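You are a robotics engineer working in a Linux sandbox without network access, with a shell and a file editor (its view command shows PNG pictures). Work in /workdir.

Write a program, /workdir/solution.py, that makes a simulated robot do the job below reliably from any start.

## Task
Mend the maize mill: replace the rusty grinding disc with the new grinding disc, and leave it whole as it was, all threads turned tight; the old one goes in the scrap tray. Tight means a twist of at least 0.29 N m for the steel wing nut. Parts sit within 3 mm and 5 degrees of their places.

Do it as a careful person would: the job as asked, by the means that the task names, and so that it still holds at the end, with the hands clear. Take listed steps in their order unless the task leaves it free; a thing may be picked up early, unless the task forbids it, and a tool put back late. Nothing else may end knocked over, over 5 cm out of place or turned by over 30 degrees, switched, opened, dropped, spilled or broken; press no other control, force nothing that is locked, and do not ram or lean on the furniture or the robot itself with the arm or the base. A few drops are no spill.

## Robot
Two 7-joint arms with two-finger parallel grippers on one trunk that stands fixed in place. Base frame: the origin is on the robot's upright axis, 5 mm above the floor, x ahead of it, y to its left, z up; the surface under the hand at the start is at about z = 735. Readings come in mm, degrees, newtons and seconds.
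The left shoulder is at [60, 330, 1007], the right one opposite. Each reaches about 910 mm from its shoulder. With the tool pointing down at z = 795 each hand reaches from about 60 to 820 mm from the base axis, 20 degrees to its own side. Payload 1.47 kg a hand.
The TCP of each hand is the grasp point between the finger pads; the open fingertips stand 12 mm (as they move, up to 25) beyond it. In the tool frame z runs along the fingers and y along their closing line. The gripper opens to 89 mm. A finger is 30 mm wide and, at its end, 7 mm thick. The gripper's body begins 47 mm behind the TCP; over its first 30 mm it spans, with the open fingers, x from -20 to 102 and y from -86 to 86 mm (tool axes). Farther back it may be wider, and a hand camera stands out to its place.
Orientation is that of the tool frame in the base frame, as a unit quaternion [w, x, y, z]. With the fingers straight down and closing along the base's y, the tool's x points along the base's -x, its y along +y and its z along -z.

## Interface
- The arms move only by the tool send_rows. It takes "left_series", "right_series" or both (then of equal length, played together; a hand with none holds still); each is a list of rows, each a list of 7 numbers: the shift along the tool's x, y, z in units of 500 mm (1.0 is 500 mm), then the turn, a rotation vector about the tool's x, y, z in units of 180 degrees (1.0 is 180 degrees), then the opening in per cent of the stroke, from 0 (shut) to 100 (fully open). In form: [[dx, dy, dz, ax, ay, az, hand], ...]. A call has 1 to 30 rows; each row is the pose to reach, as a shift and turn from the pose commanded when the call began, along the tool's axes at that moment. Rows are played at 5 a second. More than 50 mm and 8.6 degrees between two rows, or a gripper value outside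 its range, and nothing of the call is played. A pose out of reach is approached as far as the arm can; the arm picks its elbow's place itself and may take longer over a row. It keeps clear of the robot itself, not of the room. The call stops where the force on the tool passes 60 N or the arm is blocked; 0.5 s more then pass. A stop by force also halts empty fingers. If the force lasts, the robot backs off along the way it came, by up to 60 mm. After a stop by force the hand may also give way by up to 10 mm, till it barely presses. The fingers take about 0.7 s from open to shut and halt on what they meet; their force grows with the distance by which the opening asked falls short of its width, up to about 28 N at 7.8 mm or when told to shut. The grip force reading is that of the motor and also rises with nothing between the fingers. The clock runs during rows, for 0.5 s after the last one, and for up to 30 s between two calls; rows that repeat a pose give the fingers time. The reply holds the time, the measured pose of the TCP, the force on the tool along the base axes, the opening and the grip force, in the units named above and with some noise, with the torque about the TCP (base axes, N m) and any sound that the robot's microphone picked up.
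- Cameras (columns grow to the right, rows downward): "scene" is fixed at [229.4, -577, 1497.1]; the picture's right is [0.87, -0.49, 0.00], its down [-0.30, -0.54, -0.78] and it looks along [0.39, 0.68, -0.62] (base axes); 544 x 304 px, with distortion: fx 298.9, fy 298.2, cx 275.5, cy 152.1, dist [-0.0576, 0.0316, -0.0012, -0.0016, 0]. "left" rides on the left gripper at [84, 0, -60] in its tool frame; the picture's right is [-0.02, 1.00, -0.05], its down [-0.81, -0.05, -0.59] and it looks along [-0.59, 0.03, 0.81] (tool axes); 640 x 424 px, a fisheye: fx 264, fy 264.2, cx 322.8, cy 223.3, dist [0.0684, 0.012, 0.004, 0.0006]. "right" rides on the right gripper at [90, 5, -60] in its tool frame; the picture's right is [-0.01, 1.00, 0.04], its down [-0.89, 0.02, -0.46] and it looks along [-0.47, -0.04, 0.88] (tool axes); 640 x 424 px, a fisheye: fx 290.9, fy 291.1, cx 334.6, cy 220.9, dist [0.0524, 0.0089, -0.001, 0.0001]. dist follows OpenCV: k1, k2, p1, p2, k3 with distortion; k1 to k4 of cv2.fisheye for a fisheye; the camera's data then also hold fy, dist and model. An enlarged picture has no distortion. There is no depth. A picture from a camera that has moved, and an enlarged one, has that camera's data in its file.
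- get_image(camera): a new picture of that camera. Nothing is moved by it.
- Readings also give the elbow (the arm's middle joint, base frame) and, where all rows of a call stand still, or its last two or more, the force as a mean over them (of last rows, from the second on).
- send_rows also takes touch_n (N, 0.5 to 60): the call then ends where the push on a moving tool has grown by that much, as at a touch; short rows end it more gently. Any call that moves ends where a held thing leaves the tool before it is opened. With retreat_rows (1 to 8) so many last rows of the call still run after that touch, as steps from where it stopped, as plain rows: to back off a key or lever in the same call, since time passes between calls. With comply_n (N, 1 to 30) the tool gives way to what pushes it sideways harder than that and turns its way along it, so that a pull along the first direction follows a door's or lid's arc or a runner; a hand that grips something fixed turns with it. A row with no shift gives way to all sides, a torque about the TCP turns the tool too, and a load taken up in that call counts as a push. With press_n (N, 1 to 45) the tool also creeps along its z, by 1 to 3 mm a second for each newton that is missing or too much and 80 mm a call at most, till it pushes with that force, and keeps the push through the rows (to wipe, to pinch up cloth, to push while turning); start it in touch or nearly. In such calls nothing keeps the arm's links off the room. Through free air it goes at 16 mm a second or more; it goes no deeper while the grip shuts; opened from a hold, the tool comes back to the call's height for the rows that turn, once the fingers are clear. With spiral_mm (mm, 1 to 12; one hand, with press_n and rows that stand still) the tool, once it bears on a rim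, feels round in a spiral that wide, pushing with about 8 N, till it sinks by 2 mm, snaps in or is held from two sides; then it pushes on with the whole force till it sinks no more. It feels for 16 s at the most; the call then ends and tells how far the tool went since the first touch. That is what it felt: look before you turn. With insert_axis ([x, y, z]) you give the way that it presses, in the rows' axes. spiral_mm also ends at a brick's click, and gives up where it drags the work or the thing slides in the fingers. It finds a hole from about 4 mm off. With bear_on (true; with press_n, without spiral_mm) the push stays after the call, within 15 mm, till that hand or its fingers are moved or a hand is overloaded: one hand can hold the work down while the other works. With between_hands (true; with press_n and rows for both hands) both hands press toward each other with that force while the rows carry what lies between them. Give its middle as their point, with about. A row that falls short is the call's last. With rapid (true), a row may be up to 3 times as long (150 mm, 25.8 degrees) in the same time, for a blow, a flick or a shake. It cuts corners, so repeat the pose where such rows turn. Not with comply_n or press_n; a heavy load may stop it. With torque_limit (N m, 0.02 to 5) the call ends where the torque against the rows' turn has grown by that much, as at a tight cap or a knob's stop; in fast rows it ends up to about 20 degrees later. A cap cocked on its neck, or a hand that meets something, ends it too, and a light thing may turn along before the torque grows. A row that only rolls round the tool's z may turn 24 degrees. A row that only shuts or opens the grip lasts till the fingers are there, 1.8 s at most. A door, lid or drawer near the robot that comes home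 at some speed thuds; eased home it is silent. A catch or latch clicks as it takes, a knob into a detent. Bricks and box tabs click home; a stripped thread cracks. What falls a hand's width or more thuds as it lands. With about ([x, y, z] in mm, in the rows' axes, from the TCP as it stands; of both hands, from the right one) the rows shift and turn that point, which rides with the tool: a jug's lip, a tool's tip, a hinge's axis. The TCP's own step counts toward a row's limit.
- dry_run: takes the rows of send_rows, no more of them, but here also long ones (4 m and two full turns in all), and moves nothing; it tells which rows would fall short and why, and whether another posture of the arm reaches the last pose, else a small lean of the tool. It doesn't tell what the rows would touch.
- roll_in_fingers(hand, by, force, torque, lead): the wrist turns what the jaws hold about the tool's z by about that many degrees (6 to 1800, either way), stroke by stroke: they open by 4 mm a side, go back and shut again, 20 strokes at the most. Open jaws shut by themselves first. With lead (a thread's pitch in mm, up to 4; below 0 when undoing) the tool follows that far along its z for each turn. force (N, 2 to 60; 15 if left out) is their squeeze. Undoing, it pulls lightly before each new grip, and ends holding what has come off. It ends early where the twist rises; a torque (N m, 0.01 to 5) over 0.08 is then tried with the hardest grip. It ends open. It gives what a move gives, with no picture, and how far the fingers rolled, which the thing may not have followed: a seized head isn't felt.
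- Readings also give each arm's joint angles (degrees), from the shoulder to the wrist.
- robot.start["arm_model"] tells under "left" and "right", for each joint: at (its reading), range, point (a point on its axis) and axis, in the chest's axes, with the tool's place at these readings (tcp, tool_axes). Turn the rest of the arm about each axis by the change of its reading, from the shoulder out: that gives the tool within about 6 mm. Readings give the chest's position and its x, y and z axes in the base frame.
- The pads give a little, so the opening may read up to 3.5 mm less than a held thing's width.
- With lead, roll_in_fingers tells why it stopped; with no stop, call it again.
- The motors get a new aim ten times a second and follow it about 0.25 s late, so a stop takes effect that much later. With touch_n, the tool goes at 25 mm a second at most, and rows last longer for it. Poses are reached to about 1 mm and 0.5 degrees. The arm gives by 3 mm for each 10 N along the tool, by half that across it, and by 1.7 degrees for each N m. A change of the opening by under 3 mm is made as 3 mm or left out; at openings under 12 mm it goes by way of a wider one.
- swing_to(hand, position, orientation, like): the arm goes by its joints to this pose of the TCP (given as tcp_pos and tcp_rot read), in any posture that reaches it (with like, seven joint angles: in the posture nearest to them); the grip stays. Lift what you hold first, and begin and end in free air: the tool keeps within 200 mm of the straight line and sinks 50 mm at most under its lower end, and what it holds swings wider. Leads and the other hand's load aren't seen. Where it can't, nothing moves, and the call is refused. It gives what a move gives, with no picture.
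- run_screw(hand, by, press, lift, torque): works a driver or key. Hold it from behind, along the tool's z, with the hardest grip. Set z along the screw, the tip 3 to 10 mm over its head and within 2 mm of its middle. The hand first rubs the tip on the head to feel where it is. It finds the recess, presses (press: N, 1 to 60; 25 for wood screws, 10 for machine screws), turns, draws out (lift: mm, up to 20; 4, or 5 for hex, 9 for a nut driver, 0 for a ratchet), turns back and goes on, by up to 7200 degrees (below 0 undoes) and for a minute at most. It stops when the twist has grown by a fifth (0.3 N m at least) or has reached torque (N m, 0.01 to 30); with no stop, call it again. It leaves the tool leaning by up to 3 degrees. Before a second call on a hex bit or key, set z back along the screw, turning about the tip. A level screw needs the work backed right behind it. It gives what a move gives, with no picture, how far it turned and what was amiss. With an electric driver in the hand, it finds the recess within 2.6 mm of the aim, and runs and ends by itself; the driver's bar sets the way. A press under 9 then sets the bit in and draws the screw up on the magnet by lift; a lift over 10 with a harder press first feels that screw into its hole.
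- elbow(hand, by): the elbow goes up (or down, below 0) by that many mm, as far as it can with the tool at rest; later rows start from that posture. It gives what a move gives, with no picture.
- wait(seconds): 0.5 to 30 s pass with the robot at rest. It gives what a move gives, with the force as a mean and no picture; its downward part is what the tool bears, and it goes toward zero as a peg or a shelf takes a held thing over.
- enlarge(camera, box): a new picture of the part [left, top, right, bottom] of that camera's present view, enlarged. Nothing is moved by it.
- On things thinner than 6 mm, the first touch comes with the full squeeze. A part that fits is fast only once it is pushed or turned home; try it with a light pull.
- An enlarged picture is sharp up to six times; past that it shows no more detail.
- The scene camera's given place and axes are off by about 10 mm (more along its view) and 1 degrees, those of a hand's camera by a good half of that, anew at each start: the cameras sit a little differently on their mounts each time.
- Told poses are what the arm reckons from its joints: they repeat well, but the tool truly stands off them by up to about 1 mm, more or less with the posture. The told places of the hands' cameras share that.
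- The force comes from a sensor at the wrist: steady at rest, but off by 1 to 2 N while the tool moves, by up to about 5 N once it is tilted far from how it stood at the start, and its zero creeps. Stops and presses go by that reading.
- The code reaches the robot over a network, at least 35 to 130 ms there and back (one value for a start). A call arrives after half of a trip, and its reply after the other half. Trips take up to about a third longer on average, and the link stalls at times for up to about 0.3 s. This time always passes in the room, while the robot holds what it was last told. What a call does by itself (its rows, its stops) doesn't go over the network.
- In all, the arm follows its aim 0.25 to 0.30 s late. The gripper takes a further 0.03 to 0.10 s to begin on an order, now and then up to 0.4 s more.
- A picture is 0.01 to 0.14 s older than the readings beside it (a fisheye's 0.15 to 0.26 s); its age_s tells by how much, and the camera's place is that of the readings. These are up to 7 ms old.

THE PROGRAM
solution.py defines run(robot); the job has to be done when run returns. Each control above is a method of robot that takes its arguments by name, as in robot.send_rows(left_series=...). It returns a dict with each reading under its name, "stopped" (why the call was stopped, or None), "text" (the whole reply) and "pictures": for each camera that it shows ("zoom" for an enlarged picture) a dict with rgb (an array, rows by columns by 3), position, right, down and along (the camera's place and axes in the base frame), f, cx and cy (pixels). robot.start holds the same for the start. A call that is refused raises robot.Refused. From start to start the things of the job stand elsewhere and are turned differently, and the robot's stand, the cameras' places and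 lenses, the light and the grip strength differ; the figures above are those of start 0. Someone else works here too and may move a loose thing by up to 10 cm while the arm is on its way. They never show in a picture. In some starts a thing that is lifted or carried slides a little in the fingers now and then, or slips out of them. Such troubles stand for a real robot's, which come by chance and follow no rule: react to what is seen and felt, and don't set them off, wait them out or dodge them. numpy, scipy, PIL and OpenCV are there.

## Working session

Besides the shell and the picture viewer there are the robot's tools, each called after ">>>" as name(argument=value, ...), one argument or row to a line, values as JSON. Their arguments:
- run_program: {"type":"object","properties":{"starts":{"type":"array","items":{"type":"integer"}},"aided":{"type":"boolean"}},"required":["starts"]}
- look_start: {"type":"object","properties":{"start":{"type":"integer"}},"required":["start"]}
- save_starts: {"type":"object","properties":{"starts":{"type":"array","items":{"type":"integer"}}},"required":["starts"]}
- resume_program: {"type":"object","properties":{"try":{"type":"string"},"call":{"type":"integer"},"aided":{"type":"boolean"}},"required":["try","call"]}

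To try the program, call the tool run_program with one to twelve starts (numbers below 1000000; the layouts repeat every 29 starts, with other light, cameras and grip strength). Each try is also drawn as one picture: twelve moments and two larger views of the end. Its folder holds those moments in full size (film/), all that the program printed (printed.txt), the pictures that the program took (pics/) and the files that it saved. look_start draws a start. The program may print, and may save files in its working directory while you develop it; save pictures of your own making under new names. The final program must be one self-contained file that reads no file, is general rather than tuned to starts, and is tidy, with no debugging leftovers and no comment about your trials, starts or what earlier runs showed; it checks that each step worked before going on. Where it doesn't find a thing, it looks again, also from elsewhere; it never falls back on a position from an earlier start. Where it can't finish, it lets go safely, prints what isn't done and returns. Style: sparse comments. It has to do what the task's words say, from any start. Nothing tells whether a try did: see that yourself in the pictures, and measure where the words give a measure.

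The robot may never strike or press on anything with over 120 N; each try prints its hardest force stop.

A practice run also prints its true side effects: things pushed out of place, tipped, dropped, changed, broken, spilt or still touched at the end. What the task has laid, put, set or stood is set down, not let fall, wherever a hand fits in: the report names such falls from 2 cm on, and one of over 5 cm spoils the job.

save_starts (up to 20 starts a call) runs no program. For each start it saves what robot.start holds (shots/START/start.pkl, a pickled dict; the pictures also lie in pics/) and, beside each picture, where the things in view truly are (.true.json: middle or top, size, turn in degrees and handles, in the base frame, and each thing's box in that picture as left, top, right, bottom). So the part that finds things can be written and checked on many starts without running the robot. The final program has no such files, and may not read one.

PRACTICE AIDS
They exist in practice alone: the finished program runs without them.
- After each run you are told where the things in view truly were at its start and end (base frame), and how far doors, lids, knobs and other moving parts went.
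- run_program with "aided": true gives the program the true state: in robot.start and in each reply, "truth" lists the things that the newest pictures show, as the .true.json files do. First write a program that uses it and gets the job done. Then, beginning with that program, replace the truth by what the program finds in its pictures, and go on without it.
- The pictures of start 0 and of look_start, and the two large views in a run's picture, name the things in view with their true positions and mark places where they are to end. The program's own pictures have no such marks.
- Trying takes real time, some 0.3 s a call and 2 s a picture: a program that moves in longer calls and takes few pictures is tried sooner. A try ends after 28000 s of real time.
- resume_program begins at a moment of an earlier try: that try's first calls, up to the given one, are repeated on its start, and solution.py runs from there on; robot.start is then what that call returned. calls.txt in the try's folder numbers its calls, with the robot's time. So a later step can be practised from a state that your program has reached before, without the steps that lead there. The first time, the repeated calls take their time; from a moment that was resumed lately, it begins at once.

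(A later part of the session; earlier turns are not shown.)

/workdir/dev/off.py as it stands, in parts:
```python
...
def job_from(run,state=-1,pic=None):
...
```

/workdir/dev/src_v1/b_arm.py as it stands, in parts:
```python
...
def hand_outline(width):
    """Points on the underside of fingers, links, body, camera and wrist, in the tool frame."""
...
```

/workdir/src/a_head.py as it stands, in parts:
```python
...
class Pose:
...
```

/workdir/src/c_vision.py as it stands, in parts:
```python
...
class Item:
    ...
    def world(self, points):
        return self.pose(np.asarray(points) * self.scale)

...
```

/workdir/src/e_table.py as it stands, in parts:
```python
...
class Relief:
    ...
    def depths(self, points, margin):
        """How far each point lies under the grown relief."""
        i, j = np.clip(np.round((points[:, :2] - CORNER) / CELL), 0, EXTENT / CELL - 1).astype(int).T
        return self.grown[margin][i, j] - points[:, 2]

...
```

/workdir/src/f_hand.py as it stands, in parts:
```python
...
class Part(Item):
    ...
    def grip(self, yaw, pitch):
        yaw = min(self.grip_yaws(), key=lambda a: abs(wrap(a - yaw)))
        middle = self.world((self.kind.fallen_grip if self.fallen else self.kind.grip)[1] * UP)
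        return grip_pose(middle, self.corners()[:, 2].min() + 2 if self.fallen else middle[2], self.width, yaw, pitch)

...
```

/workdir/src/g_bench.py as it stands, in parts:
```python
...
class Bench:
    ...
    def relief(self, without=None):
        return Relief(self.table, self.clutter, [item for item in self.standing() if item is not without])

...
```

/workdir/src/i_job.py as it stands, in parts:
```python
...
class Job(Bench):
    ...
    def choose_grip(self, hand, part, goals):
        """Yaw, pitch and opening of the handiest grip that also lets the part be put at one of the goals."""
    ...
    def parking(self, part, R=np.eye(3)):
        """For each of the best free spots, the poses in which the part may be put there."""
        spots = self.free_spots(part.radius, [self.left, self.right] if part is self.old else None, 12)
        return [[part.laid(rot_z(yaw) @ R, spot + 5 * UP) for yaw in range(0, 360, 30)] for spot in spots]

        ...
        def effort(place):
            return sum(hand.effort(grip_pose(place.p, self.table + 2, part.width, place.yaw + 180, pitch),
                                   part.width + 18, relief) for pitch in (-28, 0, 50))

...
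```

```bash
cd /workdir && cat src/g_bench.py src/h_nuts.py
```

```text
# ---------------------------------------------------------------- finding things and moving among them

class Bench:
    SURVEY_HEIGHT, SCATTER = 1130., 100.

    def __init__(self, robot):
        self.left, self.right = Hand(robot, 'left'), Hand(robot, 'right')
        self.table, self.clutter = TABLE_GUESS, None
        self.mill, self.base, self.tray, self.parts = None, None, None, []

    def standing(self):
        fixed = [item for item in (self.mill, self.base, self.tray) if item]
        return fixed + [p for p in self.parts if p.place in ('mill', 'table')]

    def relief(self, without=None):
        return Relief(self.table, self.clutter, [item for item in self.standing() if item is not without])

    def overview(self, hand, *stations):
        """Pictures from high up, at stations given as x, y and turn of the wrist."""
        views = []
        for x, y, turn in stations:
            goal = hand.over([x, y, self.SURVEY_HEIGHT], turn)
            if self.clutter is None:
                hand.swing(goal)
            else:
                self.travel(hand, goal, STROKE)
            views.append(hand.look())
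        return views

    def rest_pose(self, hand):
        return hand.over([380, 420 * hand.sign, self.SURVEY_HEIGHT], 0)

    def find_mill(self, views):
        spots = TableMap(views, self.table).spots(105, 42, (62, 72), 14)
        guesses = [Item(WHOLE_MILL, upright([*p, self.table], 0), 1., (15, 15, 8, 0, 0, 8, .05)) for p in spots]
        found = max((fit([g], views, (16, 10, 6, 4)) for g in guesses), key=lambda g: g.score, default=None)
        return found if found and found.score > .3 else None

    def survey(self):
        """Calibrate the cameras, map the table and measure the mill; gives the wide pictures."""
        left, right = self.left, self.right
        if self.clutter is not None:
            self.travel(left, self.rest_pose(left))
        self.clutter, self.parts = None, []
        views = [right.first, *self.overview(right, (560, -230, 140))]
        calibrate_on_fingers(views + right.finger_views())
        views += self.overview(right, (560, -260, -100))
        right.swing(self.rest_pose(right))
        own = [left.first, *self.overview(left, (560, 380, -150))]
        fingers = left.finger_views()
        own += self.overview(left, (580, 330, 90), (540, 120, 25))
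        calibrate_on_fingers(own[:3] + fingers)
        mill = self.find_mill(views + own)
        if mill is None:
            own += self.overview(left, (560, 0, -60), (500, 200, -130), (620, 220, 130))
            mill = self.find_mill(views + own)
        if mill is None:
            raise Trouble('the mill was not found')
        self.mill, self.table = mill, mill.pose.p[2]
        self.clutter = TableMap(views + own, self.table).heights()
        self.feel_table(left)
        close = []
        for turn in (-140, -55, 30, 120):
            self.travel(left, left.over(mill.world(MILL_TOP * UP) + 55 * UP, turn), STROKE)
            close.append(left.zoom(mill.corners(), 5))
            own.append(left.look())
        mill.pose, mill.play[2] = mill.pose.at_height(self.table), .15
        fit([mill], close + own + fingers, (8, 5, 3, 2, 1.5, 1), calibrate=True)
        if mill.score < .35:
            raise Trouble('the mill could not be measured')
        fit([mill.guess(play=(1, 1, 1))], views, (6, 4, 3), calibrate=True)
        self.mill, self.base = (Item(shape, mill.pose, mill.scale) for shape in (MILL, BASE))
        return views + own

    def feel_table(self, hand):
        spot = self.free_spots(25)[0]
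        touch = hand.over(spot + tip_reach(20) * UP, 0)
        self.travel(hand, touch.raised(20), 20)
        if hand.move(touch.raised(-14), step=2, touch_n=4):
            raise Trouble('the table was not felt')
        self.table = hand.pose.p[2] - tip_reach(hand.width)
        hand.move(touch.raised(40))

    def map_clutter(self, table_map):
        """Heights of all that has no model of its own."""
        self.clutter = table_map.heights()
        for item in self.standing():
            paint(self.clutter, item.corners(), 0, 24 if item in (self.mill, self.base) else 10)

    def free_spots(self, radius, hands=None, count=1):
        """Bare places in easy reach, the best first."""
        relief, grid = self.relief(), level_grid(CELL, self.table)
        merit = 1000 + 6 * np.minimum(relief.room() - radius, 50) + 2 * np.minimum(relief.room(62), 150)
        merit += 3 * np.minimum(CELL * ndimage.distance_transform_edt(self.clutter != OFF_TABLE), 160)
        merit -= .3 * np.linalg.norm(grid - self.mill.pose.p, axis=2)
        for hand in hands or [self.left]:
            distance = np.linalg.norm((grid - hand.shoulder)[..., :2], axis=2)
            merit -= 4 * np.maximum(np.abs(distance - 490) - 130, 0)
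        spots = peaks(merit * (relief.room() > radius + 10), CELL, 40, count)
        if not spots:
            raise Trouble('there is no room on the table')
        return [vec(*p, self.table) for p in spots]

    def travel(self, hand, goal, opening=None):
        """Up, across above everything on the way, and down; by feel where things are near."""
        relief = self.relief()
        widest = max(hand.width, opening or 0)
        step = 30 if hand.held else 45

        def lift(poses, margin):
            return max(0, *(relief.depths(hand.body(hand.leaned(p), widest), margin).max() for p in poses))

        def run(*stations):
            legs = zip((hand.aim,) + stations, stations)
            path = [hand.leaned(p) for a, b in legs for p in hand.between(a, b, step)]
            done = hand.slack(path[-1]) > 5 and hand.move(*path, *([opening] if opening else []), hold=1)
            hand.check_hold()
            return done

        def cross(to):
            cruise = max(hand.aim.p[2], to.p[2])
            for _ in range(2):
                cruise += lift([p.at_height(cruise) for p in hand.between(hand.aim, to, 14, 8)], 20)
            return run(hand.aim.at_height(cruise), to.at_height(cruise))

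        for _ in range(3):
            if hand.wound_up:
                neutral = hand.shoulder + rot_z(hand.bearing(goal.p)) @ (490, 0, 0)
                if cross(hand.over(neutral, hand.wrist_turn(goal)).at_height(self.SURVEY_HEIGHT)):
                    hand.swing(hand.aim)
            if cross(goal):
                hand.raise_elbow()
                clear = goal.at_height(min(goal.p[2] + lift([goal], 12), max(hand.aim.p[2], goal.p[2])))
                if run(clear) and (clear.p[2] < goal.p[2] + .5 or hand.move(hand.leaned(goal), step=5, hold=1, touch_n=5)):
                    return
            hand.check_hold()
            back = hand.aim.shifted(rot_z(hand.bearing(hand.aim.p)) @ (-60, 0, 0))
            hand.move(back if hand.stretched and not lift([back], 12) else hand.aim.raised(15))
            hand.raise_elbow()
        raise Trouble(f'the {hand.side} hand could not get to its place')

    def observe(self, hand, part):
        """Look closely at a part that should be near its last place; False if it isn't."""
        mounted = part.place == 'mill'
        view = hand.zoom(part.corners(), 8 if mounted else 15)
        around = [item for item in self.standing() if item is not part]
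        shift, tilt = .7 if mounted else 10, 5 * (part.pose.tilt > 6)
        play = shift, shift, 3 if mounted else 1, tilt, tilt, 20 * bool(part.kind.symmetry or part.fallen)
        poses = [part.pose] if mounted and part.kind is CROSS_BAR else part.turned(part.pose)
        found = best_fit([part.guess(p, play) for p in poses], [view], (5, 3) if mounted else (10, 6, 3), around)
        part.score = found.score
        if found.score > POOR_FIT:
            part.pose = found.pose
        return found.score > POOR_FIT

    def hover(self, hand, point, height=95):
        """Take the open hand at least this far above a point, with nothing in the camera's way."""
        relief, poses = self.relief(), []
        for turn in range(-160, 161, 40):
            pose = hand.over(point + height * UP, turn)
            poses.append(pose.raised(max(0, relief.depths(hand.body(hand.leaned(pose), STROKE), 20).max())))

        def cost(pose):
            eye = (pose * hand.first.tool.inv() * hand.first.told).p
            blocked = self.hidden(eye, point + 15 * UP + 12 * np.r_[np.eye(3), -np.eye(3)]).mean()
            return pose.p[2] + (hand.wrist_turn(pose) / 40) ** 2 + 300 * blocked

        self.travel(hand, min(poses, key=cost), STROKE)

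    def hidden(self, eye, points):
        return np.any([item.hides(eye, points, -2) for item in self.standing()], 0)

    def views_of(self, hand, point, distance):
        """Wide and enlarged pictures of a place, from three sides."""
        wide, close = [], []
        for turn in (-120, 0, 120):
            out = (point - rot_z(hand.middle_yaw(point) + turn) @ (distance, 0, 0) - hand.shoulder)[:2]
            wide += self.overview(hand, (*(hand.shoulder[:2] + unit(out) * np.clip(np.hypot(*out), 360, 600)), turn))
            close.append(hand.zoom(point, self.SCATTER + 25))
        return wide, close

    def strangers(self, views, near):
        """Places on the table where something stands that is not known, the nearest first."""
        grid = level_grid(CELL, self.table)
        unknown = TableMap(views, self.table).occupied(grid + 5 * UP) & (self.relief().room() > 6)
        points = grid[unknown] + 5 * UP
        unknown[unknown] = sum(v.inside(v.project(points), 10) & ~self.hidden(v.camera.p, points) for v in views) >= 2
        labels, n = ndimage.label(ndimage.binary_opening(unknown))
        spots = [grid[labels == k].mean(0) for k in range(1, n + 1) if np.sum(labels == k) < 1500]
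        return sorted(spots, key=lambda p: np.linalg.norm(p - near))[:6]

    def tops(self, point):
        """Level places straight over or under a point where a part could lie, the highest first."""
        column = vec(*point[:2], self.table - .5) + np.arange(MILL_TOP + 40)[:, None] * UP
        solid = np.any([column[:, 2] < self.table] + [item.contains(column) for item in self.standing()], 0)
        return [column[k] + .5 * UP for k in np.flatnonzero(solid)[::-1] if not solid[k + 1:k + 20].any()]

    def rate(self, part, guesses, views, reaches):
        """Fit the guesses and sort them; those mostly hidden, or inside another thing, count less."""
        standing = self.standing()
        for g in guesses:
            fit([g], views, reaches, standing)
            inside = any(item.contains(g.world([part.kind.height / 3 * UP])) for item in standing)
            g.score *= 0 if inside else min(1, g.share_seen(views, standing) / .6)
        return sorted(guesses, key=lambda g: -g.score)

    def nooks(self, part, views, near):
        """Places on or beside known things where the pictures show something like the part."""
        grid, room = level_grid(CELL, near[2])[::3, ::3], self.relief().room(OFF_TABLE)[::3, ::3]
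        spots = [top for p in grid[(room < 16) & (np.linalg.norm(grid - near, axis=2) < self.SCATTER)] for top in self.tops(p)]
        rough = sorted((fit([g], views, (10,)) for g in part.lying_at(spots)), key=lambda g: -g.score)
        found = []
        for g in self.rate(part, rough[:100], views, (6, 3)):
            spot = min(self.tops(g.world(part.kind.height / 2 * UP)), key=lambda p: abs(p[2] - g.corners()[:, 2].min()))
            if g.score > .3 and all(np.linalg.norm(spot - other) > 12 for other in found):
                found.append(spot)
        return found[:4]

    def identify(self, hand, part, spot):
        """Look for the part, on any of its faces, at a spot: from high up and, if it seems to be there, closely."""
        for height, least in ((190, .38), (95, FAIR_FIT)):
            try:
                self.hover(hand, spot, height)
            except Trouble:
                return False
            views = [hand.zoom(spot + 10 * UP, part.radius + 22)]
            rough = self.rate(part, part.lying_at([spot]), views, (12, 7, 4))
            found = self.rate(part, rough[:3], views, (3, 1.5, 1))[0]
            part.score = found.score
            if found.score < least:
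                return False
        part.pose, part.place = found.pose, 'table'
        return True

    def on_guide(self, hand, part):
        """Look for the part anywhere along its pin or stud."""
        self.hover(hand, part.seat.at_height(part.guide_top).p)
        poses = [p for z in np.arange(part.seat.p[2], part.guide_top + 1, 4.5) for p in
                 ([part.seat.at_height(z)] if part.kind is CROSS_BAR else part.turned(part.seat.at_height(z)))]
        view = hand.zoom([part.guess(p).corners() for p in (poses[0], poses[-1])], 8)
        play = 1, 1, 3, 2, 2, 15 * bool(part.kind.symmetry)
        found = best_fit([part.guess(p, play) for p in poses], [view], (4, 3), self.standing())
        part.score = found.score
        if found.score > GOOD_FIT:
            part.pose, part.place = found.pose, 'mill'
        return found.score > GOOD_FIT

    def search(self, hand, part):
        """Look where the part was last, then round that place, then from farther off."""
        part.place = 'lost'
        last = self.tops(part.world(part.kind.height / 2 * UP))[-1]
        if self.on_guide(hand, part) if np.hypot(*(last - part.seat.p)[:2]) < 50 else self.identify(hand, part, last):
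            return
        views, tried = [], []
        for distance in (60, 200):
            wide, close = self.views_of(hand, last, distance)
            views += wide
            for places in (lambda: self.strangers(views, last), lambda: self.nooks(part, close, last)):
                for spot in places():
                    if all(np.linalg.norm(spot - other) > 8 for other in tried) and self.identify(hand, part, spot):
                        return
                    tried.append(spot)
        raise Trouble(f'the {part.name} was not found')

    def look_for_tray(self, hand):
        """Find the tray anew from above."""
        views = []
        for turn in (0, -110, 110):
            back = rot_z(hand.middle_yaw(self.tray.pose.p) + turn) @ (45, 0, 0)
            self.travel(hand, hand.over(self.tray.pose.p + back + 280 * UP, turn))
            views.append(hand.look())
            found = find_tray(views, self.table, [self.tray.scale * TRAY_SIZE])
            if found:
                moved, self.tray = np.linalg.norm(found.pose.p - self.tray.pose.p), found
                if moved < 12:
                    return
        if not found:
            raise Trouble('the scrap tray was not found')


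# ---------------------------------------------------------------- turning wing nuts

class Stroke:
    """A turn of a nut on its stud. It is held by the wing tips while it runs free, by the flats where it is tight."""

    def __init__(self, hand, nut, start, sweep, flats=False):
        self.hand, self.nut, self.sweep = hand, nut, sweep
        self.axis = Pose(nut.pose.p)
        self.width, tips = nut.scale * (vec(3.7, 14.4) if flats else vec(*nut.kind.grip[:2]))
        for self.lean in range(0, 20, 2):
            lean = rot_z(-sweep / 2) @ hand.outward(self.axis.p) * self.lean
            R = tool_rotation(hand.middle_yaw(self.axis.p) + start, lean)
            pads = tips + 5 + self.lean * (.12 if flats else .25)
            self.grip = Pose(pads * UP - R[:, 2] * (tip_reach(self.width) - 5), R)
            if hand.slack(self.at(0).at_height(nut.guide_top + 35)) > 8:
                break

    @classmethod
    def running(cls, hand, nut, way, window):
        """The next stroke within the half turn of the wrist around this window."""
        at = wrap(way * (nut.pose.yaw + 90 - hand.middle_yaw(nut.pose.p) - window) + 15, 180) - 15
        stroke = cls(hand, nut, window + way * at, way * (90 - at))
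        return cls(hand, nut, window + way * at, -way * at) if stroke.lean and at < -15 else stroke

    @classmethod
    def strong(cls, hand, nut, sweep, relief):
        starts = wrap(nut.pose.yaw - hand.middle_yaw(nut.pose.p) + vec(0, 180))
        strokes = [cls(hand, nut, a, sweep, True) for a in starts if max(abs(a), abs(a + sweep)) < 160]
        return min(strokes, key=lambda s: sum(hand.effort(s.at(a), 56, relief, -99) for a in (0, sweep / 2, sweep)))

    def at(self, angle):
        return self.axis * upright(PITCH * angle / 360 * UP, angle) * self.grip

    def swing_back(self):
        """Open and go round the nut to where this stroke begins."""
        hand, start = self.hand, self.at(0)
        level = [] if self.lean else [Pose(start.p, tool_rotation(split_rotation(hand.aim.R)[0]))]
        upright_now = hand.aim.tilt > 178
        return hand.move(self.nut.width + 14, *level, start, turn=22.5 if level and upright_now else 8, hold=1)

    def shut(self):
        """Grip the nut; fingertips that catch the end of the stud are eased up off it."""
        hand = self.hand
        hand.jaws(0)
        for _ in range(3):
            if self.width + 1.5 < hand.width < 10:
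                self.grip = self.grip.raised(1)
                hand.move(self.at(0), hold=1)
        return abs(hand.width - self.width) < 2.5

    def turn(self, speed, **options):
        """False if the turn was stopped or the grip gave way."""
        hand, nut = self.hand, self.nut
        speed = min(speed, 8) if self.lean else speed
        angles = np.linspace(0, self.sweep, int(np.ceil(abs(self.sweep) / speed - 1e-6)) + 1)[1:]
        done = hand.play([self.at(a) for a in [*angles, self.sweep]], **options)
        angle = self.sweep if done else self.angle()
        nut.pose = upright(self.axis.p + PITCH * angle / 360 * UP, nut.pose.yaw + angle)
        return done and abs(hand.width - self.width) < 2.5

    def angle(self):
        return self.sweep / 2 + wrap(heading((self.hand.pose.R @ self.grip.R.T)[:, 0]) - self.sweep / 2)

    def twist(self):
        """Torque on the tool about the stud."""
        hand = self.hand
        return hand.moment[2] + np.cross(hand.pose.p - self.axis.p, hand.force)[2] / 1000
```

```bash
cd /workdir && cat src/i_job.py; cat dev/log.py dev/drop.py; cat dev/ed.py
```

```text
# ---------------------------------------------------------------- the job

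class Job(Bench):
    TIGHT = .45

    def find_everything(self):
        views = self.survey()
        mill = self.mill
        self.nuts = [Part(name + ' wing nut', WING_NUT, mill, (x, 0, NUT_SEAT))
                     for name, x in (('near', -STUD_X), ('far', STUD_X))]
        self.bridge = Part('bridge', CROSS_BAR, mill, BRIDGE_SEAT * UP)
        self.cup = Part('brass cup', THRUST_CUP, mill, CUP_SEAT * UP)
        self.old, self.new = (Part(name + ' disc', GRINDING_DISC, mill, DISC_SEAT * UP) for name in ('rusty', 'new'))
        self.parts = [*self.nuts, self.bridge, self.cup, self.old, self.new]
        self.new.place = 'lost'
        for reach, side, turn in ((620, 120, 50), (480, 300, -50), (640, 380, 110)):
            self.tray = find_tray(views, self.table, range(132, 170, 6))
            table_map = TableMap(views, self.table)
            if self.tray and self.find_new_disc(table_map):
                return self.map_clutter(table_map)
            self.travel(self.left, self.rest_pose(self.left))
            for hand in (self.right, self.left):
                views += self.overview(hand, (reach, side * hand.sign, turn))
                self.travel(hand, self.rest_pose(hand))
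        raise Trouble(f'the {"new disc" if self.tray else "scrap tray"} was not found')

    def find_new_disc(self, table_map):
        guesses = [self.new.guess(upright([*p, self.table], 0), (10, 10)) for p in table_map.spots(4, 42, (52, 60), 8)]
        ranked = sorted((fit([g], table_map.views, (10, 6, 3)) for g in guesses), key=lambda g: -g.score)
        return any(self.identify(self.left, self.new, g.pose.p) for g in ranked[:2] if g.score > .2)

    # ---- picking up and setting down

    def choose_grip(self, hand, part, goals):
        """Yaw, pitch and opening of the handiest grip that also lets the part be put at one of the goals."""
        relief, loose = self.relief(part), part.place == 'table'
        best, least = None, np.inf
        for pitch, yaw, spare in product(sorted(range(-49, 50, 7), key=abs), part.grip_yaws(), (18, 7) if loose else (18,)):
            grip, opening = part.grip(yaw, pitch), part.width + spare
            effort = hand.effort(grip, opening, relief) - 4 * spare
            effort += 500 * (loose and relief.meets(grip(hand_outline(round(opening)))))
            if effort < least:
                effort += min(hand.effort(goal * part.pose.inv() * grip, part.width + 18, relief) for goal in goals)
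            if effort < least:
                best, least = (yaw, pitch, opening), effort
        if best is None:
            raise Trouble(f'the {part.name} is out of reach')
        return best

    def choose_goal(self, hand, *choices):
        """The handiest pose for the held part, from the first of these lists that has one."""
        relief = self.relief()
        for goals in choices:
            efforts = [hand.effort(goal * hand.in_hand.inv(), hand.width + 14, relief, 3) for goal in goals]
            if min(efforts) < np.inf:
                return goals[int(np.argmin(efforts))]
        raise Trouble(f'the {hand.held.name} cannot be put in place as it is held')

    def take(self, hand, part, goals):
        for _ in range(3):
            expected, (yaw, pitch, opening) = part.pose, self.choose_grip(hand, part, goals)
            self.travel(hand, part.grip(yaw, pitch).raised(38), opening)
            if not self.observe(hand, part):
                part.place = 'lost'
                raise Trouble(f'the {part.name} is not where it was')
            if np.linalg.norm(part.pose.p - expected.p) < 8 and abs(wrap(part.pose.yaw - expected.yaw)) < 10:
                break
        grip = part.grip(yaw, pitch)
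        hand.settle(grip.raised(24), .8)
        if not hand.move(grip, step=5, hold=1, touch_n=5) and hand.pose.p[2] > grip.p[2] + 2:
            hand.move(grip.raised(38))
            raise Trouble(f'the fingers met something on their way to the {part.name}')
        if abs(hand.jaws(0) - part.width) > 2.5:
            hand.move(opening, grip.raised(38), step=15)
            raise Trouble(f'the fingers missed the {part.name}')
        self.lift(hand, part)

    def lift(self, hand, part):
        """Draw the gripped part up clear of its place, pulling harder if it sits tight."""
        start = hand.pose
        clear = hand.aim.at_height(start.p[2] + (part.guide_top + 10 - part.pose.p[2] if part.place == 'mill' else 25))
        for pull in (0,) if part.kind is WING_NUT else (0, 12, 24):
            hand.move(clear.raised(pull), step=6, hold=1)
            if hand.pose.p[2] > clear.p[2] - 4 or hand.width < part.width - 3:
                hand.held, hand.held_width, hand.in_hand, part.place = part, part.width, start.inv() * part.pose, 'hand'
                return hand.inspect(self.standing())
        hand.move(start, hand.width + 14, start.raised(38), step=10)
        raise Trouble(f'the {part.name} did not come free')

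    def release(self, hand, pose, place):
        part, hand.held = hand.held, None
        part.pose, part.place = pose, place
        hand.move(hand.width + 14, hand.aim.raised(38), step=15, hold=1)
        if not self.observe(hand, part):
            part.place = 'lost'
            raise Trouble(f'the {part.name} is not seen where it was put')

    def set_down(self, hand, floor, *choices):
        part, goal = hand.held, self.choose_goal(hand, *choices)
        self.travel(hand, goal.raised(40) * hand.in_hand.inv())
        hand.inspect(self.standing())
        hand.settle(goal.raised(38) * hand.in_hand.inv(), 1.5)

        def finger_gap():
            return hand.pose(hand_outline(round(hand.width)))[:, 2].min() - floor

        def gap():
            return min(finger_gap(), part.guess(hand.pose * hand.in_hand).corners()[:, 2].min() - floor)

        if hand.move(hand.aim.raised(6 - gap()), step=5, touch_n=4):
            hand.move(hand.aim.raised(.5 - finger_gap()), step=2, touch_n=4)
        hand.check_hold()
        if gap() > 4 and part.score > POOR_FIT:
            paint(self.clutter, part.guess(goal).corners(), gap() * (floor == self.table))
            hand.move(hand.aim.raised(25), step=10)
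            raise Trouble(f'the {part.name} did not come to rest where it should')
        self.release(hand, part.settled(hand.pose * hand.in_hand, floor), 'table')

    def parking(self, part, R=np.eye(3)):
        """For each of the best free spots, the poses in which the part may be put there."""
        spots = self.free_spots(part.radius, [self.left, self.right] if part is self.old else None, 12)
        return [[part.laid(rot_z(yaw) @ R, spot + 5 * UP) for yaw in range(0, 360, 30)] for spot in spots]

    def park(self, hand):
        """Set the held part down: upright if that can be done, else on another face, else as it hangs."""
        part = hand.held
        hanging = Pose(R=DOWN) * hand.in_hand
        ways = np.eye(3), part.settled(hanging, self.table).R, hanging.R
        self.set_down(hand, self.table, *(goals for R in ways for goals in self.parking(part, R)))

    def stand_up(self, hand, part):
        """Lay a fallen part where there is room, take it there from aslant and set it down a quarter turn on."""
        if not part.kind.fallen_grip:
            raise Trouble(f'the {part.name} lies upside down')
        relief = self.relief(part)

        def effort(place):
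            return sum(hand.effort(grip_pose(place.p, self.table + 2, part.width, place.yaw + 180, pitch),
                                   part.width + 18, relief) for pitch in (-28, 0, 50))

        place = min((upright(spot, hand.bearing(spot) + a) for spot in self.free_spots(part.radius, count=20)
                     for a in (-120, -90, 90, 120)), key=effort)
        level = rot_z(-part.pose.yaw) @ part.pose.R
        across = place.R @ rot_z(-90 if level[1, 2] > 0 else 90) @ level
        for R, height in ((across, 5), (rot(place.R @ (0, -78, 0)) @ across, 9)):
            goals = [part.laid(R, place.p + height * UP)]
            self.take(hand, part, goals)
            self.set_down(hand, self.table, goals)

    def make_ready(self, hand, part):
        """See to it that the hand is empty and the part is found and upright."""
        if hand.held:
            self.park(hand)
        if part.place == 'lost':
            self.search(hand, part)
        for _ in range(3):
            if part.fallen:
                self.stand_up(hand, part)

    # ---- taking apart

    def remove(self, part):
        hand = self.left
        self.make_ready(hand, part)
        if part.place == 'mill' and part.kind is WING_NUT:
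            self.unscrew(hand, part)
        elif part.pose.p[2] > self.table + 2.5:
            self.take(hand, part, self.parking(part)[0])
        if hand.held:
            self.park(hand)

    def in_tray(self, part):
        room = self.tray.scale * TRAY_SIZE / 2 - part.radius + 4
        return part.place == 'table' and np.abs(self.tray.pose.inv()(part.pose.p)[:2]).max() < room

    def scrap(self, part):
        hand = self.right
        self.travel(self.left, self.rest_pose(self.left))

        def goals():
            return [self.tray.pose * upright(TRAY_FLOOR * UP, a) for a in range(0, 360, 15)]

        self.make_ready(hand, part)
        if not self.in_tray(part):
            self.take(hand, part, goals())
            self.look_for_tray(hand)
            self.set_down(hand, self.table + TRAY_FLOOR, goals())
        self.look_for_tray(hand)
        if not self.in_tray(part):
            raise Trouble(f'the {part.name} is not in the scrap tray')
        self.travel(hand, self.rest_pose(hand))

    # ---- putting together

    def aim_over_seat(self, hand, goal):
        """Line the held part up above its seat, seeing it and the mill in the same pictures."""
        part = hand.held
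        above = goal.at_height(part.guide_top + 6)
        hand.inspect(self.standing())
        hand.settle(above * hand.in_hand.inv(), 1)
        views = [hand.inspect(self.standing()), hand.look()]
        layers = [(p.shape, self.mill.local(p.seat.p)[2]) for p in self.parts if p.place == 'mill' and p not in self.nuts]
        mill = fit([Item(stack_shape(*layers), self.mill.pose, self.mill.scale, (1.5, 1.5, .7, 0, 0, .5))],
                   views, (3, 2, 1.2), [part])
        hand.settle(mill.pose * self.mill.pose.inv() * above * hand.in_hand.inv(), .3)

    def insert(self, hand, depth):
        """Lower the held part over its pin or studs till its foot is at this height."""
        part = hand.held
        goal = self.choose_goal(hand, part.seats())
        self.travel(hand, goal.at_height(part.guide_top + 20) * hand.in_hand.inv())

        def missing():
            hand.check_hold()
            return (hand.pose * hand.in_hand).p[2] - depth

        for push in (10, 20, 35):
            self.aim_over_seat(hand, goal)
            for _ in range(3):
                hand.move(hand.aim.raised(-missing() - 4), step=3, touch_n=5)
                if missing() < 1.5:
                    return
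                hand.move(hold=3, press_n=push, spiral_mm=3, insert_axis=[float(v) for v in -hand.aim.R[2]])
            hand.move(hand.aim.raised(part.guide_top + 15 - depth - missing()), step=6, hold=1)
        raise Trouble(f'the {part.name} did not go onto its seat')

    def seated(self, part):
        return part.place == 'mill' and np.linalg.norm(part.pose.p - part.seat.p) < 2.5

    def install(self, part):
        hand = self.left
        self.make_ready(hand, part)
        if not self.seated(part):
            self.take(hand, part, part.seats())
            self.insert(hand, part.seat.p[2])
            self.release(hand, part.seat, 'mill')
        if not self.seated(part):
            raise Trouble(f'the {part.name} does not sit right')

    # ---- the wing nuts

    def reach_nut(self, hand, nut, plan):
        """See how the nut stands, plan a stroke for it and lower the open fingers around it."""
        turn = np.clip(hand.wrist_turn(hand.aim), -60, 60)
        self.travel(hand, hand.over(nut.pose.p + 70 * UP, turn), nut.width + 14)
        if not self.observe(hand, nut):
            nut.place = 'lost'
            raise Trouble(f'the {nut.name} is not seen on its stud')
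        stroke = plan()
        self.travel(hand, stroke.at(0).raised(35))
        hand.settle(stroke.at(0).raised(18), .6)
        if not hand.move(stroke.at(0), step=5, hold=1, touch_n=5):
            hand.move(hand.aim.raised(30), step=15)
            raise Trouble(f'the fingers met something on their way to the {nut.name}')
        return stroke

    def leave_nut(self, hand, nut):
        hand.move(nut.width + 14, hand.aim.raised(30), step=15)

    def run_nut(self, hand, nut, way):
        """Strokes on the wing tips for as long as the nut runs free; yields after each."""
        relief = self.relief(nut)
        window = min((0, -60, 60), key=lambda middle: abs(middle) / 3 + sum(
            relief.crowding(hand.body(hand.over(nut.pose.p + 30 * UP, middle + a), 56)) for a in range(-90, 91, 30)))
        stroke = self.reach_nut(hand, nut, lambda: Stroke.running(hand, nut, way, window))
        while stroke.shut() and stroke.turn(22.5, torque_limit=.14):
            yield
            stroke = Stroke.running(hand, nut, way, window)
            if not -2.5 < nut.pose.p[2] - nut.seat.p[2] < THREAD_LENGTH + 4 or not stroke.swing_back():
                break
        self.leave_nut(hand, nut)

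    def unscrew(self, hand, nut):
        stroke = self.reach_nut(hand, nut, lambda: Stroke.strong(hand, nut, 60, self.relief(nut)))
        if stroke.shut():
            stroke.turn(5)
        self.leave_nut(hand, nut)
        for _ in self.run_nut(hand, nut, 1):
            if nut.pose.p[2] > nut.seat.p[2] + .75 * THREAD_LENGTH:
                rest, height = hand.aim, hand.pose.p[2]
                hand.move(rest.at_height(height + 5), hold=3)
                if hand.pose.p[2] > height + 3:
                    nut.pose = nut.pose.raised(hand.pose.p[2] - height)
                    return self.lift(hand, nut)
                hand.move(rest)
        raise Trouble(f'the {nut.name} did not come off')

    def screw_on(self, nut):
        hand = self.left
        self.make_ready(hand, nut)
        thread_top = nut.seat.p[2] + THREAD_LENGTH * nut.scale
        if nut.place != 'mill' or nut.pose.p[2] > thread_top + 2.5:
            self.take(hand, nut, nut.seats())
            self.insert(hand, thread_top)
            held = hand.pose * hand.in_hand
            self.release(hand, upright(held.p, held.yaw), 'mill')
        for _ in self.run_nut(hand, nut, -1):
            pass
        self.tighten(nut)

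    def tighten(self, nut):
        hand = self.left
        for _ in range(4):
            stroke = self.reach_nut(hand, nut, lambda: Stroke.strong(hand, nut, -70, self.relief(nut)))
            if nut.pose.p[2] > nut.seat.p[2] + 1.8:
                break
            hand.move(hold=3)
            zero, twist = stroke.twist(), 0
            if stroke.shut() and not stroke.turn(3, torque_limit=.22):
                for angle in np.arange(stroke.angle(), stroke.sweep - 10, -1.5):
                    hand.move(stroke.at(angle), hold=2)
                    twist = stroke.twist() - zero
                    if twist > self.TIGHT:
                        break
            self.leave_nut(hand, nut)
            if twist > self.TIGHT:
                return print(f'The {nut.name} is tight at {twist:.2f} N m.')
        self.leave_nut(hand, nut)
        raise Trouble(f'the {nut.name} did not get tight')

    # ---- the whole

    def attempt(self, step, *args):
        for tries_left in reversed(range(6)):
            try:
                return step(*args)
            except Trouble as trouble:
                if not tries_left:
                    raise
                print(f'Trying again: {trouble}.')

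    def steps(self):
        return [*((f'take off the {p.name}', self.remove, p) for p in (*self.nuts, self.bridge, self.cup, self.old)),
                (f'put the {self.old.name} in the scrap tray', self.scrap, self.old),
                *((f'put on the {p.name}', self.install, p) for p in (self.new, self.cup, self.bridge)),
                *((f'screw on the {p.name}', self.screw_on, p) for p in self.nuts),
                (f'go over the {self.nuts[0].name} again', self.tighten, self.nuts[0])]

    def withdraw(self, hand):
        if hand.held:
            self.park(hand)
        if not hand.opening:
            hand.jaws(hand.width + 14)
        if self.clutter is None:
            hand.swing(self.rest_pose(hand))
        else:
            self.travel(hand, self.rest_pose(hand))

    def mend(self):
        """Do the job; gives what is left undone."""
        undone = ['replace the disc']
        try:
            self.attempt(self.find_everything)
            steps = self.steps()
            undone = [name for name, _, _ in steps]
            for name, step, part in steps:
                self.attempt(step, part)
                undone.remove(name)
        except Exception as trouble:
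            print(f'Giving up: {trouble}.')
        return undone


def run(robot):
    job = Job(robot)
    undone = job.mend()
    for hand in (job.left, job.right):
        try:
            job.attempt(job.withdraw, hand)
        except (Trouble, robot.Refused):
            undone.append(f'take the {hand.side} hand away')
    print(f'Not done: {"; ".join(undone)}.' if undone else 'The mill is mended.')


# ---- development logging
import pickle, traceback, time, re
np.set_printoptions(suppress=True, precision=2, linewidth=250)
LOG = open('log.txt', 'w'); ST = dict(t=0., n=0, pic=0, depth=0, truth=None)
def log(*a): print('%6.1f %3d' % (ST['t'], ST['n']), ' ' * ST['depth'] + ' '.join(str(v) for v in a), file=LOG, flush=True)
def ps(p): return '%s y%.1f t%.1f' % (np.round(p.p, 1), p.yaw, p.tilt)
class Spy:
    def __init__(s, r): s.r = r; s.start = r.start; s.Refused = r.Refused
    def __getattr__(s, k):
        f = getattr(s.r, k)
        def g(**kw):
            try: o = f(**kw)
            except Exception as e: log('REFUSED', k, e); raise
            ST['n'] += 1; ST['t'] = o.get('time_s', ST['t'])
            if o.get('truth'):
                ST['truth'] = o['truth']
                for t in o['truth']:
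                    c = np.array(t.get('centre', t.get('top')), float); L = ST.setdefault('last', {}).setdefault(t['name'], [])
                    if not any(np.linalg.norm(c - q) < 10 for q in L):
                        hs = [h.held.name for j in JOB for h in (j.left, j.right) if h.held]
                        if L and not any(h.split()[-1] in t['name'] and ('disc' not in h or h.split()[0] in t['name']) for h in hs): log('NEWPLACE', t['name'], L[-1], '->', c, 'tilt', t.get('tilt'))
                        L.append(c)
            if k not in ('get_image', 'enlarge'):
                h = kw.get('hand') or ('left' if 'left_series' in kw else 'right')
                ex = [l for l in o['text'].split('\n') if not l.startswith(('left_', 'right_', 'chest', 'time', 'stops so'))]
                log('.', k[:4], h[0], len(kw.get(h + '_series', [])), {a: b for a, b in kw.items() if 'series' not in a and a not in ('hand', 'insert_axis')} or '', o[h + '_tcp_pos'], 'w', o[h + '_grip_width'], 'f', o[h + '_ft_force'], 'm', o[h + '_moment'], 'q', [int(q) for q in o[h + '_joint angles']], re.sub(r'\w+ joints allow[^]]*]', '', ' / '.join(ex))[:260])
            return o
        return g
def traced(cls, name, after=None):
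    f = getattr(cls, name)
    def g(self, *a, **k):
        log('>', name, *[getattr(v, 'name', None) or getattr(v, 'side', None) or (np.round(v.p, 1) if isinstance(v, Pose) else round(v, 1) if isinstance(v, (int, float)) else '') for v in a]); ST['depth'] += 1
        try: r = f(self, *a, **k)
        except Trouble as e: log('TROUBLE', e); raise
        finally: ST['depth'] -= 1
        if after: after(self, r, *a)
        return r
    setattr(cls, name, g)
def tru(part):
    key = {'near': 'nut', 'far': 'nut', 'brass': 'cup'}.get(part.name.split()[0], part.name.split()[0])
    c = [t for t in ST['truth'] or [] if key in t['name']]
    if not c: return ''
    t = min(c, key=lambda t: np.linalg.norm(t['centre'] - part.pose.p))
    return 'TRUE d %s y%s t%s' % (np.round(part.pose.p - [*t['centre'][:2], t['foot_top_z'][0]], 1), t['yaw'], t['tilt'])
_view = Hand.view
def view(self, picture):
    v = _view(self, picture); d = dict(picture); d['rgb'] = cv2.imencode('.jpg', v.rgb, [cv2.IMWRITE_JPEG_QUALITY, 95])[1]
    d.update(tool_p=v.tool.p, tool_R=v.tool.R, width=v.width, side=self.side, mount=self.mount.copy(), truth=ST['truth'], table=JOB[0].table,
             items=[(getattr(i, 'name', 'mill'), i.pose.p, i.pose.R, i.scale) for i in [JOB[0].mill, *JOB[0].parts] if i], held=self.held and self.held.name)
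    pickle.dump(d, open('v%03d.pkl' % ST['pic'], 'wb')); log('pic', ST['pic']); ST['pic'] += 1
    return v
Hand.view = view
def seen(job, r, hand, part, *a): log('= seen', r, part.name, 'score %.2f' % part.score, ps(part.pose), tru(part))
def held(hand, r, *a): p = hand.held; log('= held', p.name, 'score %.2f' % p.score, 'in_hand', hand.in_hand.p, 'axis', np.degrees(hand.in_hand.R[:2, 2]), 'yaw %.1f' % hand.in_hand.yaw, ps(p.pose), tru(p))
def found(job, r): log('= mill', ps(job.mill.pose), 's %.4f' % job.mill.scale, 'table %.1f' % job.table, 'mounts', job.left.mount, job.right.mount, 'tray', ps(job.tray.pose), 'new', ps(job.new.pose)); np.save('clutter.npy', job.clutter.astype(np.float16))
def inserted(job, r, hand, *a): p = hand.held; log('= inserted', p.name, 'off seat', (hand.pose * hand.in_hand).p - p.seat.p)
def aimed(job, r, hand, *a): p = hand.held; log('= aimed', p.name, 'off seat', (hand.pose * hand.in_hand).p - p.seat.p, ps(hand.pose * hand.in_hand))
traced(Hand, 'inspect', held)
for n, f in dict(observe=seen, search=seen, identify=seen, on_guide=seen, look_for_tray=lambda j, r, *a: log('= tray', ps(j.tray.pose), j.tray.score), find_everything=found, insert=inserted, aim_over_seat=aimed, choose_grip=lambda j, r, *a: log('= grip', r)).items(): traced(Job, n, f)
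for n in 'travel take set_down remove scrap install unscrew screw_on tighten feel_table park stand_up reach_nut'.split(): traced(Job, n)
traced(Arm, 'swing')
traced(Job, 'nooks', lambda j, r, *a: log('spots', r))
traced(Job, 'rate', lambda j, r, *a: len(r) == 3 and log('rated %.2f' % r[0].score, ps(r[0].pose)))
traced(Job, 'strangers', lambda j, r, *a: log('spots', r))
_tw = Stroke.twist
def tw(self): t = _tw(self); log('twist %.3f angle %.1f w %.1f' % (t, self.angle(), self.hand.width)); return t
Stroke.twist = tw
_att = Job.attempt
def att(self, step, *a):
    if not self.tray: return _att(self, step, *a)
    r = self.left.robot; self.left.robot = self.right.robot = None
    st = dict(table=self.table, clutter=self.clutter, mill=(self.mill.pose.p, self.mill.pose.R, self.mill.scale), tray=(self.tray.pose.p, self.tray.pose.R, self.tray.scale),
              parts=[(p.pose.p, p.pose.R, p.place) for p in self.parts], mounts=(self.left.mount, self.right.mount), start={k: v for k, v in r.start.items()} if not ST.get('saved') else None); ST['saved'] = 1
    st['start'] or ST['n'] != ST.get('sn') or st.clear(); ST['sn'] = ST['n']; st and pickle.dump(st, open('state%03d.pkl' % ST['n'], 'wb')); self.left.robot = self.right.robot = r
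    return _att(self, step, *a)
Job.attempt = att
JOB = []
_init = Job.__init__
def init(self, robot): JOB.append(self); _init(self, robot)
Job.__init__ = init
_att2 = Job.attempt
def att2(self, *a):
    try: return _att2(self, *a)
    except Trouble: raise
    except Exception: log(traceback.format_exc()); raise
Job.attempt = att2
_run = run
def run(robot):
    try: _run(Spy(robot))
    except Exception: log(traceback.format_exc()); print(traceback.format_exc()[-300:])
    log('END')


# ---- development: let each part fall over the board when it is first parked
_park = Job.park
def park(self, hand):
    part = hand.held
    if getattr(part, 'tipped', False): return _park(self, hand)
    part.tipped = True
    k = int(self.mill.scale * 1e4) % 3
    at = {'near': [(-36, -62), (-36, 58), (-40, -60)], 'far': [(-36, 58), (-34, -60), (-38, 60)], 'bridge': [None] * 3,
          'brass': [(-38, -58), (-38, 55), (-36, -75)], 'rusty': [(-85, -70), (-90, 70), (-80, -90)]}[part.name.split()[0]][k]
    if at is None: return _park(self, hand)
    log('DROP', part.name, at)
    g = hand.aim.shifted(self.mill.world([*at, 185]) - (hand.aim * hand.in_hand).p)
    self.travel(hand, g)
    hand.jaws(hand.width + 30); hand.move(hand.aim.shifted(unit(vec(*at, 0)) * 30), hold=2)
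    hand.held = None; part.pose, part.place = hand.pose * hand.in_hand, 'lost'
    raise Trouble('dropped on purpose')
Job.park = park
def mend(self):
    self.find_everything(); self.attempt(lambda: 0)
    for part in (*self.nuts, self.bridge, self.cup, self.old):
        for _ in range(3):
            try: self.remove(part); break
            except Trouble as e: print(e)
        self.attempt(lambda: 0)
        print(part.name, part.place, round(part.pose.tilt), np.round(part.pose.p))
    return []
Job.mend = mend
def sub(f,a,b):
    import glob
    f=glob.glob(f'/workdir/src/{f}_*.py')[0] if len(f)==1 else f
    s=open(f).read(); assert s.count(a)==1,(f,a,s.count(a)); open(f,'w').write(s.replace(a,b))
def between(f,a,b,new):
    import glob
    f=glob.glob(f'/workdir/src/{f}_*.py')[0] if len(f)==1 else f
    s=open(f).read(); assert s.count(a)==1,(f,a,s.count(a)); i=s.index(a); j=s.index(b,i) if b else len(s); open(f,'w').write(s[:i]+new+s[j:])
```

```bash
cd /workdir && cat dev/off.py; ls runs | tail -30; cat dev/S dev/L dev/F; diff <(cat dev/src_v1/*.py) <(cat src/*.py) | grep -c '^[<>]'
```

```text
import sys,glob,pickle,types
sys.path.insert(0,'/workdir/dev')
from lib import *
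ns=src(*'abcdefghi'); globals().update(ns)
def job_from(run,state=-1,pic=None):
    fs=sorted(glob.glob(f'/workdir/runs/{run}/state*.pkl')); s0=pickle.load(open(fs[0],'rb')); s=pickle.load(open(fs[state],'rb'))
    j=Job(types.SimpleNamespace(start=s0['start'],Refused=Exception))
    j.table,j.clutter=s['table'],s['clutter']; j.mill=mill=Item(MILL,Pose(*s['mill'][:2]),s['mill'][2]); j.base=Item(BASE,mill.pose,mill.scale); j.tray=Item(TRAY,Pose(*s['tray'][:2]),s['tray'][2])
    j.nuts=[Part(n+' wing nut',WING_NUT,mill,(x,0,NUT_SEAT)) for n,x in (('near',-STUD_X),('far',STUD_X))]
    j.bridge=Part('bridge',CROSS_BAR,mill,BRIDGE_SEAT*UP); j.cup=Part('brass cup',THRUST_CUP,mill,CUP_SEAT*UP)
    j.old,j.new=(Part(n+' disc',GRINDING_DISC,mill,DISC_SEAT*UP) for n in('rusty','new'))
    j.parts=[*j.nuts,j.bridge,j.cup,j.old,j.new]
    for p,(a,R,pl) in zip(j.parts,s['parts']): p.pose,p.place=Pose(a,R),pl
    j.left.mount[:],j.right.mount[:]=s['mounts']
    if pic is not None:
        d=load(sorted(glob.glob(f'/workdir/runs/{run}/v*.pkl'))[pic])
        for p,it in zip(j.parts,d['items'][1:]): p.pose=Pose(it[1],it[2])
    return j
def view_of(run,k):
    d=load(f'/workdir/runs/{run}/v{k:03d}.pkl'); v=View(d,Pose(d['tool_p'],d['tool_R']),d['width'],d['mount']); v.d=d; return v
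015_start116
015_start117
015_start119
015_start121
015_start122
015_start125
015_start127
015_start128
015_start129
015_start130
015_start131
015_start133
016_start205
016_start208
016_start212
016_start217
016_start222
016_start223
016_start224
016_start226
016_start228
016_start229
016_start230
016_start231
017_start20
017_start23
017_start26
018_start20
018_start23
018_start26
#!/bin/bash
# S batch : short summary of each run
for r in /workdir/runs/$1_*; do echo "== $(basename $r) $(tail -1 $r/log.txt) swings $(grep -c '> swing' $r/log.txt) refused $(grep -c REFUSED $r/log.txt) spiral $(grep -c spiral $r/log.txt)"; grep 'TROUBLE\|Error\|= seen False\|> stand_up\|> search' $r/log.txt | sed 's/  */ /g' | awk '{k=$0} k!=p {print} {p=k}' | cut -c1-${2:-150} | head -${3:-8}; done
#!/bin/bash
# L run t0 t1 [width]
awk -v a=$2 -v b=$3 '$1>=a && $1<=b' /workdir/runs/$1/log.txt | grep -v ' pic ' | sed 's/  */ /g; s/, /,/g; s/\. send/./; s/the commanded pose.*//' | cut -c1-${4:-200}
#!/bin/bash
grep -v ' pic ' /workdir/runs/$1/log.txt | grep -A1 --no-group-separator 'TROUBLE\|= seen\|> stand_up\|= grip\|= held\|left the tool\|NEWPLACE\|> identify' | awk '/> identify/{id=1;next} id&&/> travel/{print;id=0;next} /TROUBLE|= seen (True|False)|> stand_up|= grip|= held|left the tool|NEWPLACE/' | sed 's/  */ /g; s/, /,/g; s/f \[.*q \[/q [/; s/np.float64//; s/approached as far as the arm can//; s/\(seen False.*score [0-9.]*\).*/\1/' | uniq | awk -v a=$2 -v b=$3 '$1>=a && $1<=b' | cut -c1-170 | head -${4:-30}
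216
```

View /workdir/start0/pics/000_scene.png

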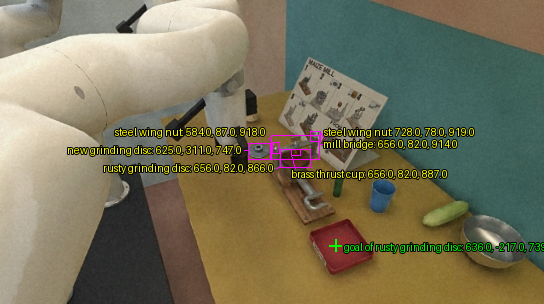

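```bash
cd /workdir && cat > dev/t12.py <<'EOF'
from off import *
np.set_printoptions(suppress=True,precision=0,linewidth=250)
for run in ('018_start20','018_start23'):
    j=job_from(run,0)
    print(run, j.mill.pose.p, j.mill.pose.yaw)
    for p in (*j.nuts,j.bridge): p.place='lost'
    part=j.cup; part.place='table'; part.pose=Pose(j.mill.world([-40,-55,16]))
    rel=j.relief(part); h=j.left
    for pitch in range(-49,50,7):
        row=[]
        for yaw in range(0,360,15):
            g=part.grip(yaw,pitch); op=part.width+7
            e=h.effort(g,op,rel); d=rel.depths(g(hand_outline(round(op))),4).max()
            row.append('%4.0f%s'%(d,'*' if e<np.inf else ' '))
        print('%4d'%pitch,''.join(row))
    print(j.choose_grip(h,part,j.parking(part)[0]))
    im=cv2.applyColorMap(np.clip(rel.heights*1.2,0,255).astype(np.uint8),cv2.COLORMAP_JET)[::-1,::-1]
    cv2.imwrite('dev/s.jpg',cv2.resize(im,None,fx=3,fy=3,interpolation=0))
EOF
cd dev && python t12.py
```

```text
018_start20 [664. 130. 736.] 5.050541440833543
 -49  106   96   88   88   81   88   88   96  104  104  104  104  104  100  148  148  124  124  121  136  136  136  121  121 
 -42  108   97   90*  90*  83*  90*  90   97  104  104  104  104  104   91  170  134* 110* 114* 114* 128* 128  128  114  114 
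 -35  103   98   92*  92*  86*  92*  92*  98  103  103  103  103  103   93  157  120* 103* 108* 108* 120* 126  126  103  108 
 -28  103*  99*  94*  94*  89*  94*  94*  99* 103  103  103  103  103   93  143* 106* 103* 103*  95* 118* 118* 118  113  103 
 -21  100*  96*  96*  93*  93*  96*  96* 100* 100* 103  103  103  103* 103*  92*  92*  99*  99*  93* 110* 114* 110* 103  103 
 -14  101*  99*  99*  96*  96*  96*  99*  99* 101* 103* 103* 103* 103* 103* 103*  93*  96*  82* 103* 103* 106* 106* 103  103 
  -7  101* 101* 101* 100*  89* 100* 101* 101* 102* 103* 103* 103* 103* 103* 103*  93*  94*  93* 103* 103* 103* 103* 103  103 
   0  103* 103* 103* 103*  92* 103* 103* 103* 103* 103* 103* 103* 103* 103* 103* 103*  92* 103* 103* 103* 103* 103* 103  103 
   7  103* 103* 103*  93*  94*  93* 103* 103* 103* 103* 103* 103* 101* 101* 101* 100*  89* 100* 101* 101* 102* 103* 103  103 
  14  103* 103* 103*  93*  96*  82* 103* 103* 103* 103* 103* 103* 101*  99*  99*  96*  96*  96*  99*  99* 101* 103* 103  103 
  21  103* 103*  88*  92*  99*  99*  93* 103* 103* 103* 103* 103* 100*  96*  96*  93*  93*  96*  96* 100* 100* 103  103  103 
  28  103   93   84*  94* 103* 103*  95*  95* 103* 103  103  103  103*  99*  94*  94*  89*  94*  94*  99* 103  103  103  103 
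  35  103   93   80   91* 103* 108* 108* 103* 103  103  103  108  103   98   92*  92*  86*  92*  92*  98  103  103  103  103 
  42  104   91   80   88* 101* 114* 114* 105* 114  114  114  114  108   97   90*  90*  83*  90*  90   97  104  104  104  104 
  49  104   98   87   87  105* 113* 121* 121  121  121  121  121  106   96   88   88*  81*  88*  88   96  104  104  104  104 
(np.int64(60), -14, np.float64(31.672855454946383))
018_start23 [602. 121. 747.] -4.43581504959447
 -49   94   87   79   72   79   79   87   94   94   94   94   94   88  169  169  120  127  106  106  114  114  106   98  127 
 -42   88   88   81*  74*  81*  81*  88*  94*  94   94   94   94   85  155  155* 101*  94*  99* 106* 106  106  106   99  123 
 -35   89   89   83*  83*  83*  83*  89*  89*  94*  94   94   94   85* 142* 142*  87*  88*  93*  99* 105* 105   99   94  120 
 -28   90   90*  85*  85*  85*  85*  90*  90*  94*  94*  94*  94*  94* 128* 128*  84*  88*  88*  98*  98*  98   98   94   94 
 -21   91*  87*  87*  83*  83*  87*  87*  91*  94*  94*  94*  94*  94* 114* 114*  82*  84*  70*  91*  95*  95*  94*  94   91 
 -14   92*  89*  89*  87*  87*  87*  89*  92*  92*  94*  94*  94*  94* 101* 101*  80*  81*  85*  94*  94*  94*  94*  94   92 
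  -7   92*  92*  91*  91*  91*  91*  92*  92*  93*  94*  94*  94*  94*  94*  94*  85*  85*  94*  94*  94*  94*  94*  93   93 
   0   94*  94*  94*  85*  94*  94*  94*  94*  94*  94*  94*  94*  94*  94*  94*  85*  94*  94*  94*  94*  94*  94*  94   94 
   7   94*  94*  94*  85*  85*  94*  94*  94*  94*  94*  93*  93*  92*  92*  91*  91*  91*  91*  92*  92*  93*  94*  94   94 
  14   94*  94*  76*  80*  81*  85*  94*  94*  94*  94*  94*  92*  92*  89*  89*  87*  87*  87*  89*  92*  92*  94*  94   94 
  21   94*  85*  77*  82*  84*  70*  85*  94*  94*  94*  94*  91*  91*  87*  87*  83*  83*  87*  87*  91*  94*  94*  94   94 
  28   94*  72*  74*  84*  88*  88*  85*  94*  94   94   94   94   90   90*  85*  85*  85*  85*  90*  90*  94*  94*  94   94 
  35   85*  72*  70*  87*  88*  93*  93*  94*  94   94   94  120   89   89   83*  83*  83*  83*  89*  89*  94*  94   94   94 
  42   85   96   96*  90*  93*  99*  99*  99   99   99   99  123   88   88   81*  74*  81*  81*  88*  94*  94   94   94   94 
  49   88  109  109* 120* 127*  98* 106* 106  106  106   98  127   94   87   79   72*  79*  79*  87*  94   94   94   94   94 
(np.int64(60), -21, np.float64(40.371280864886906))
```

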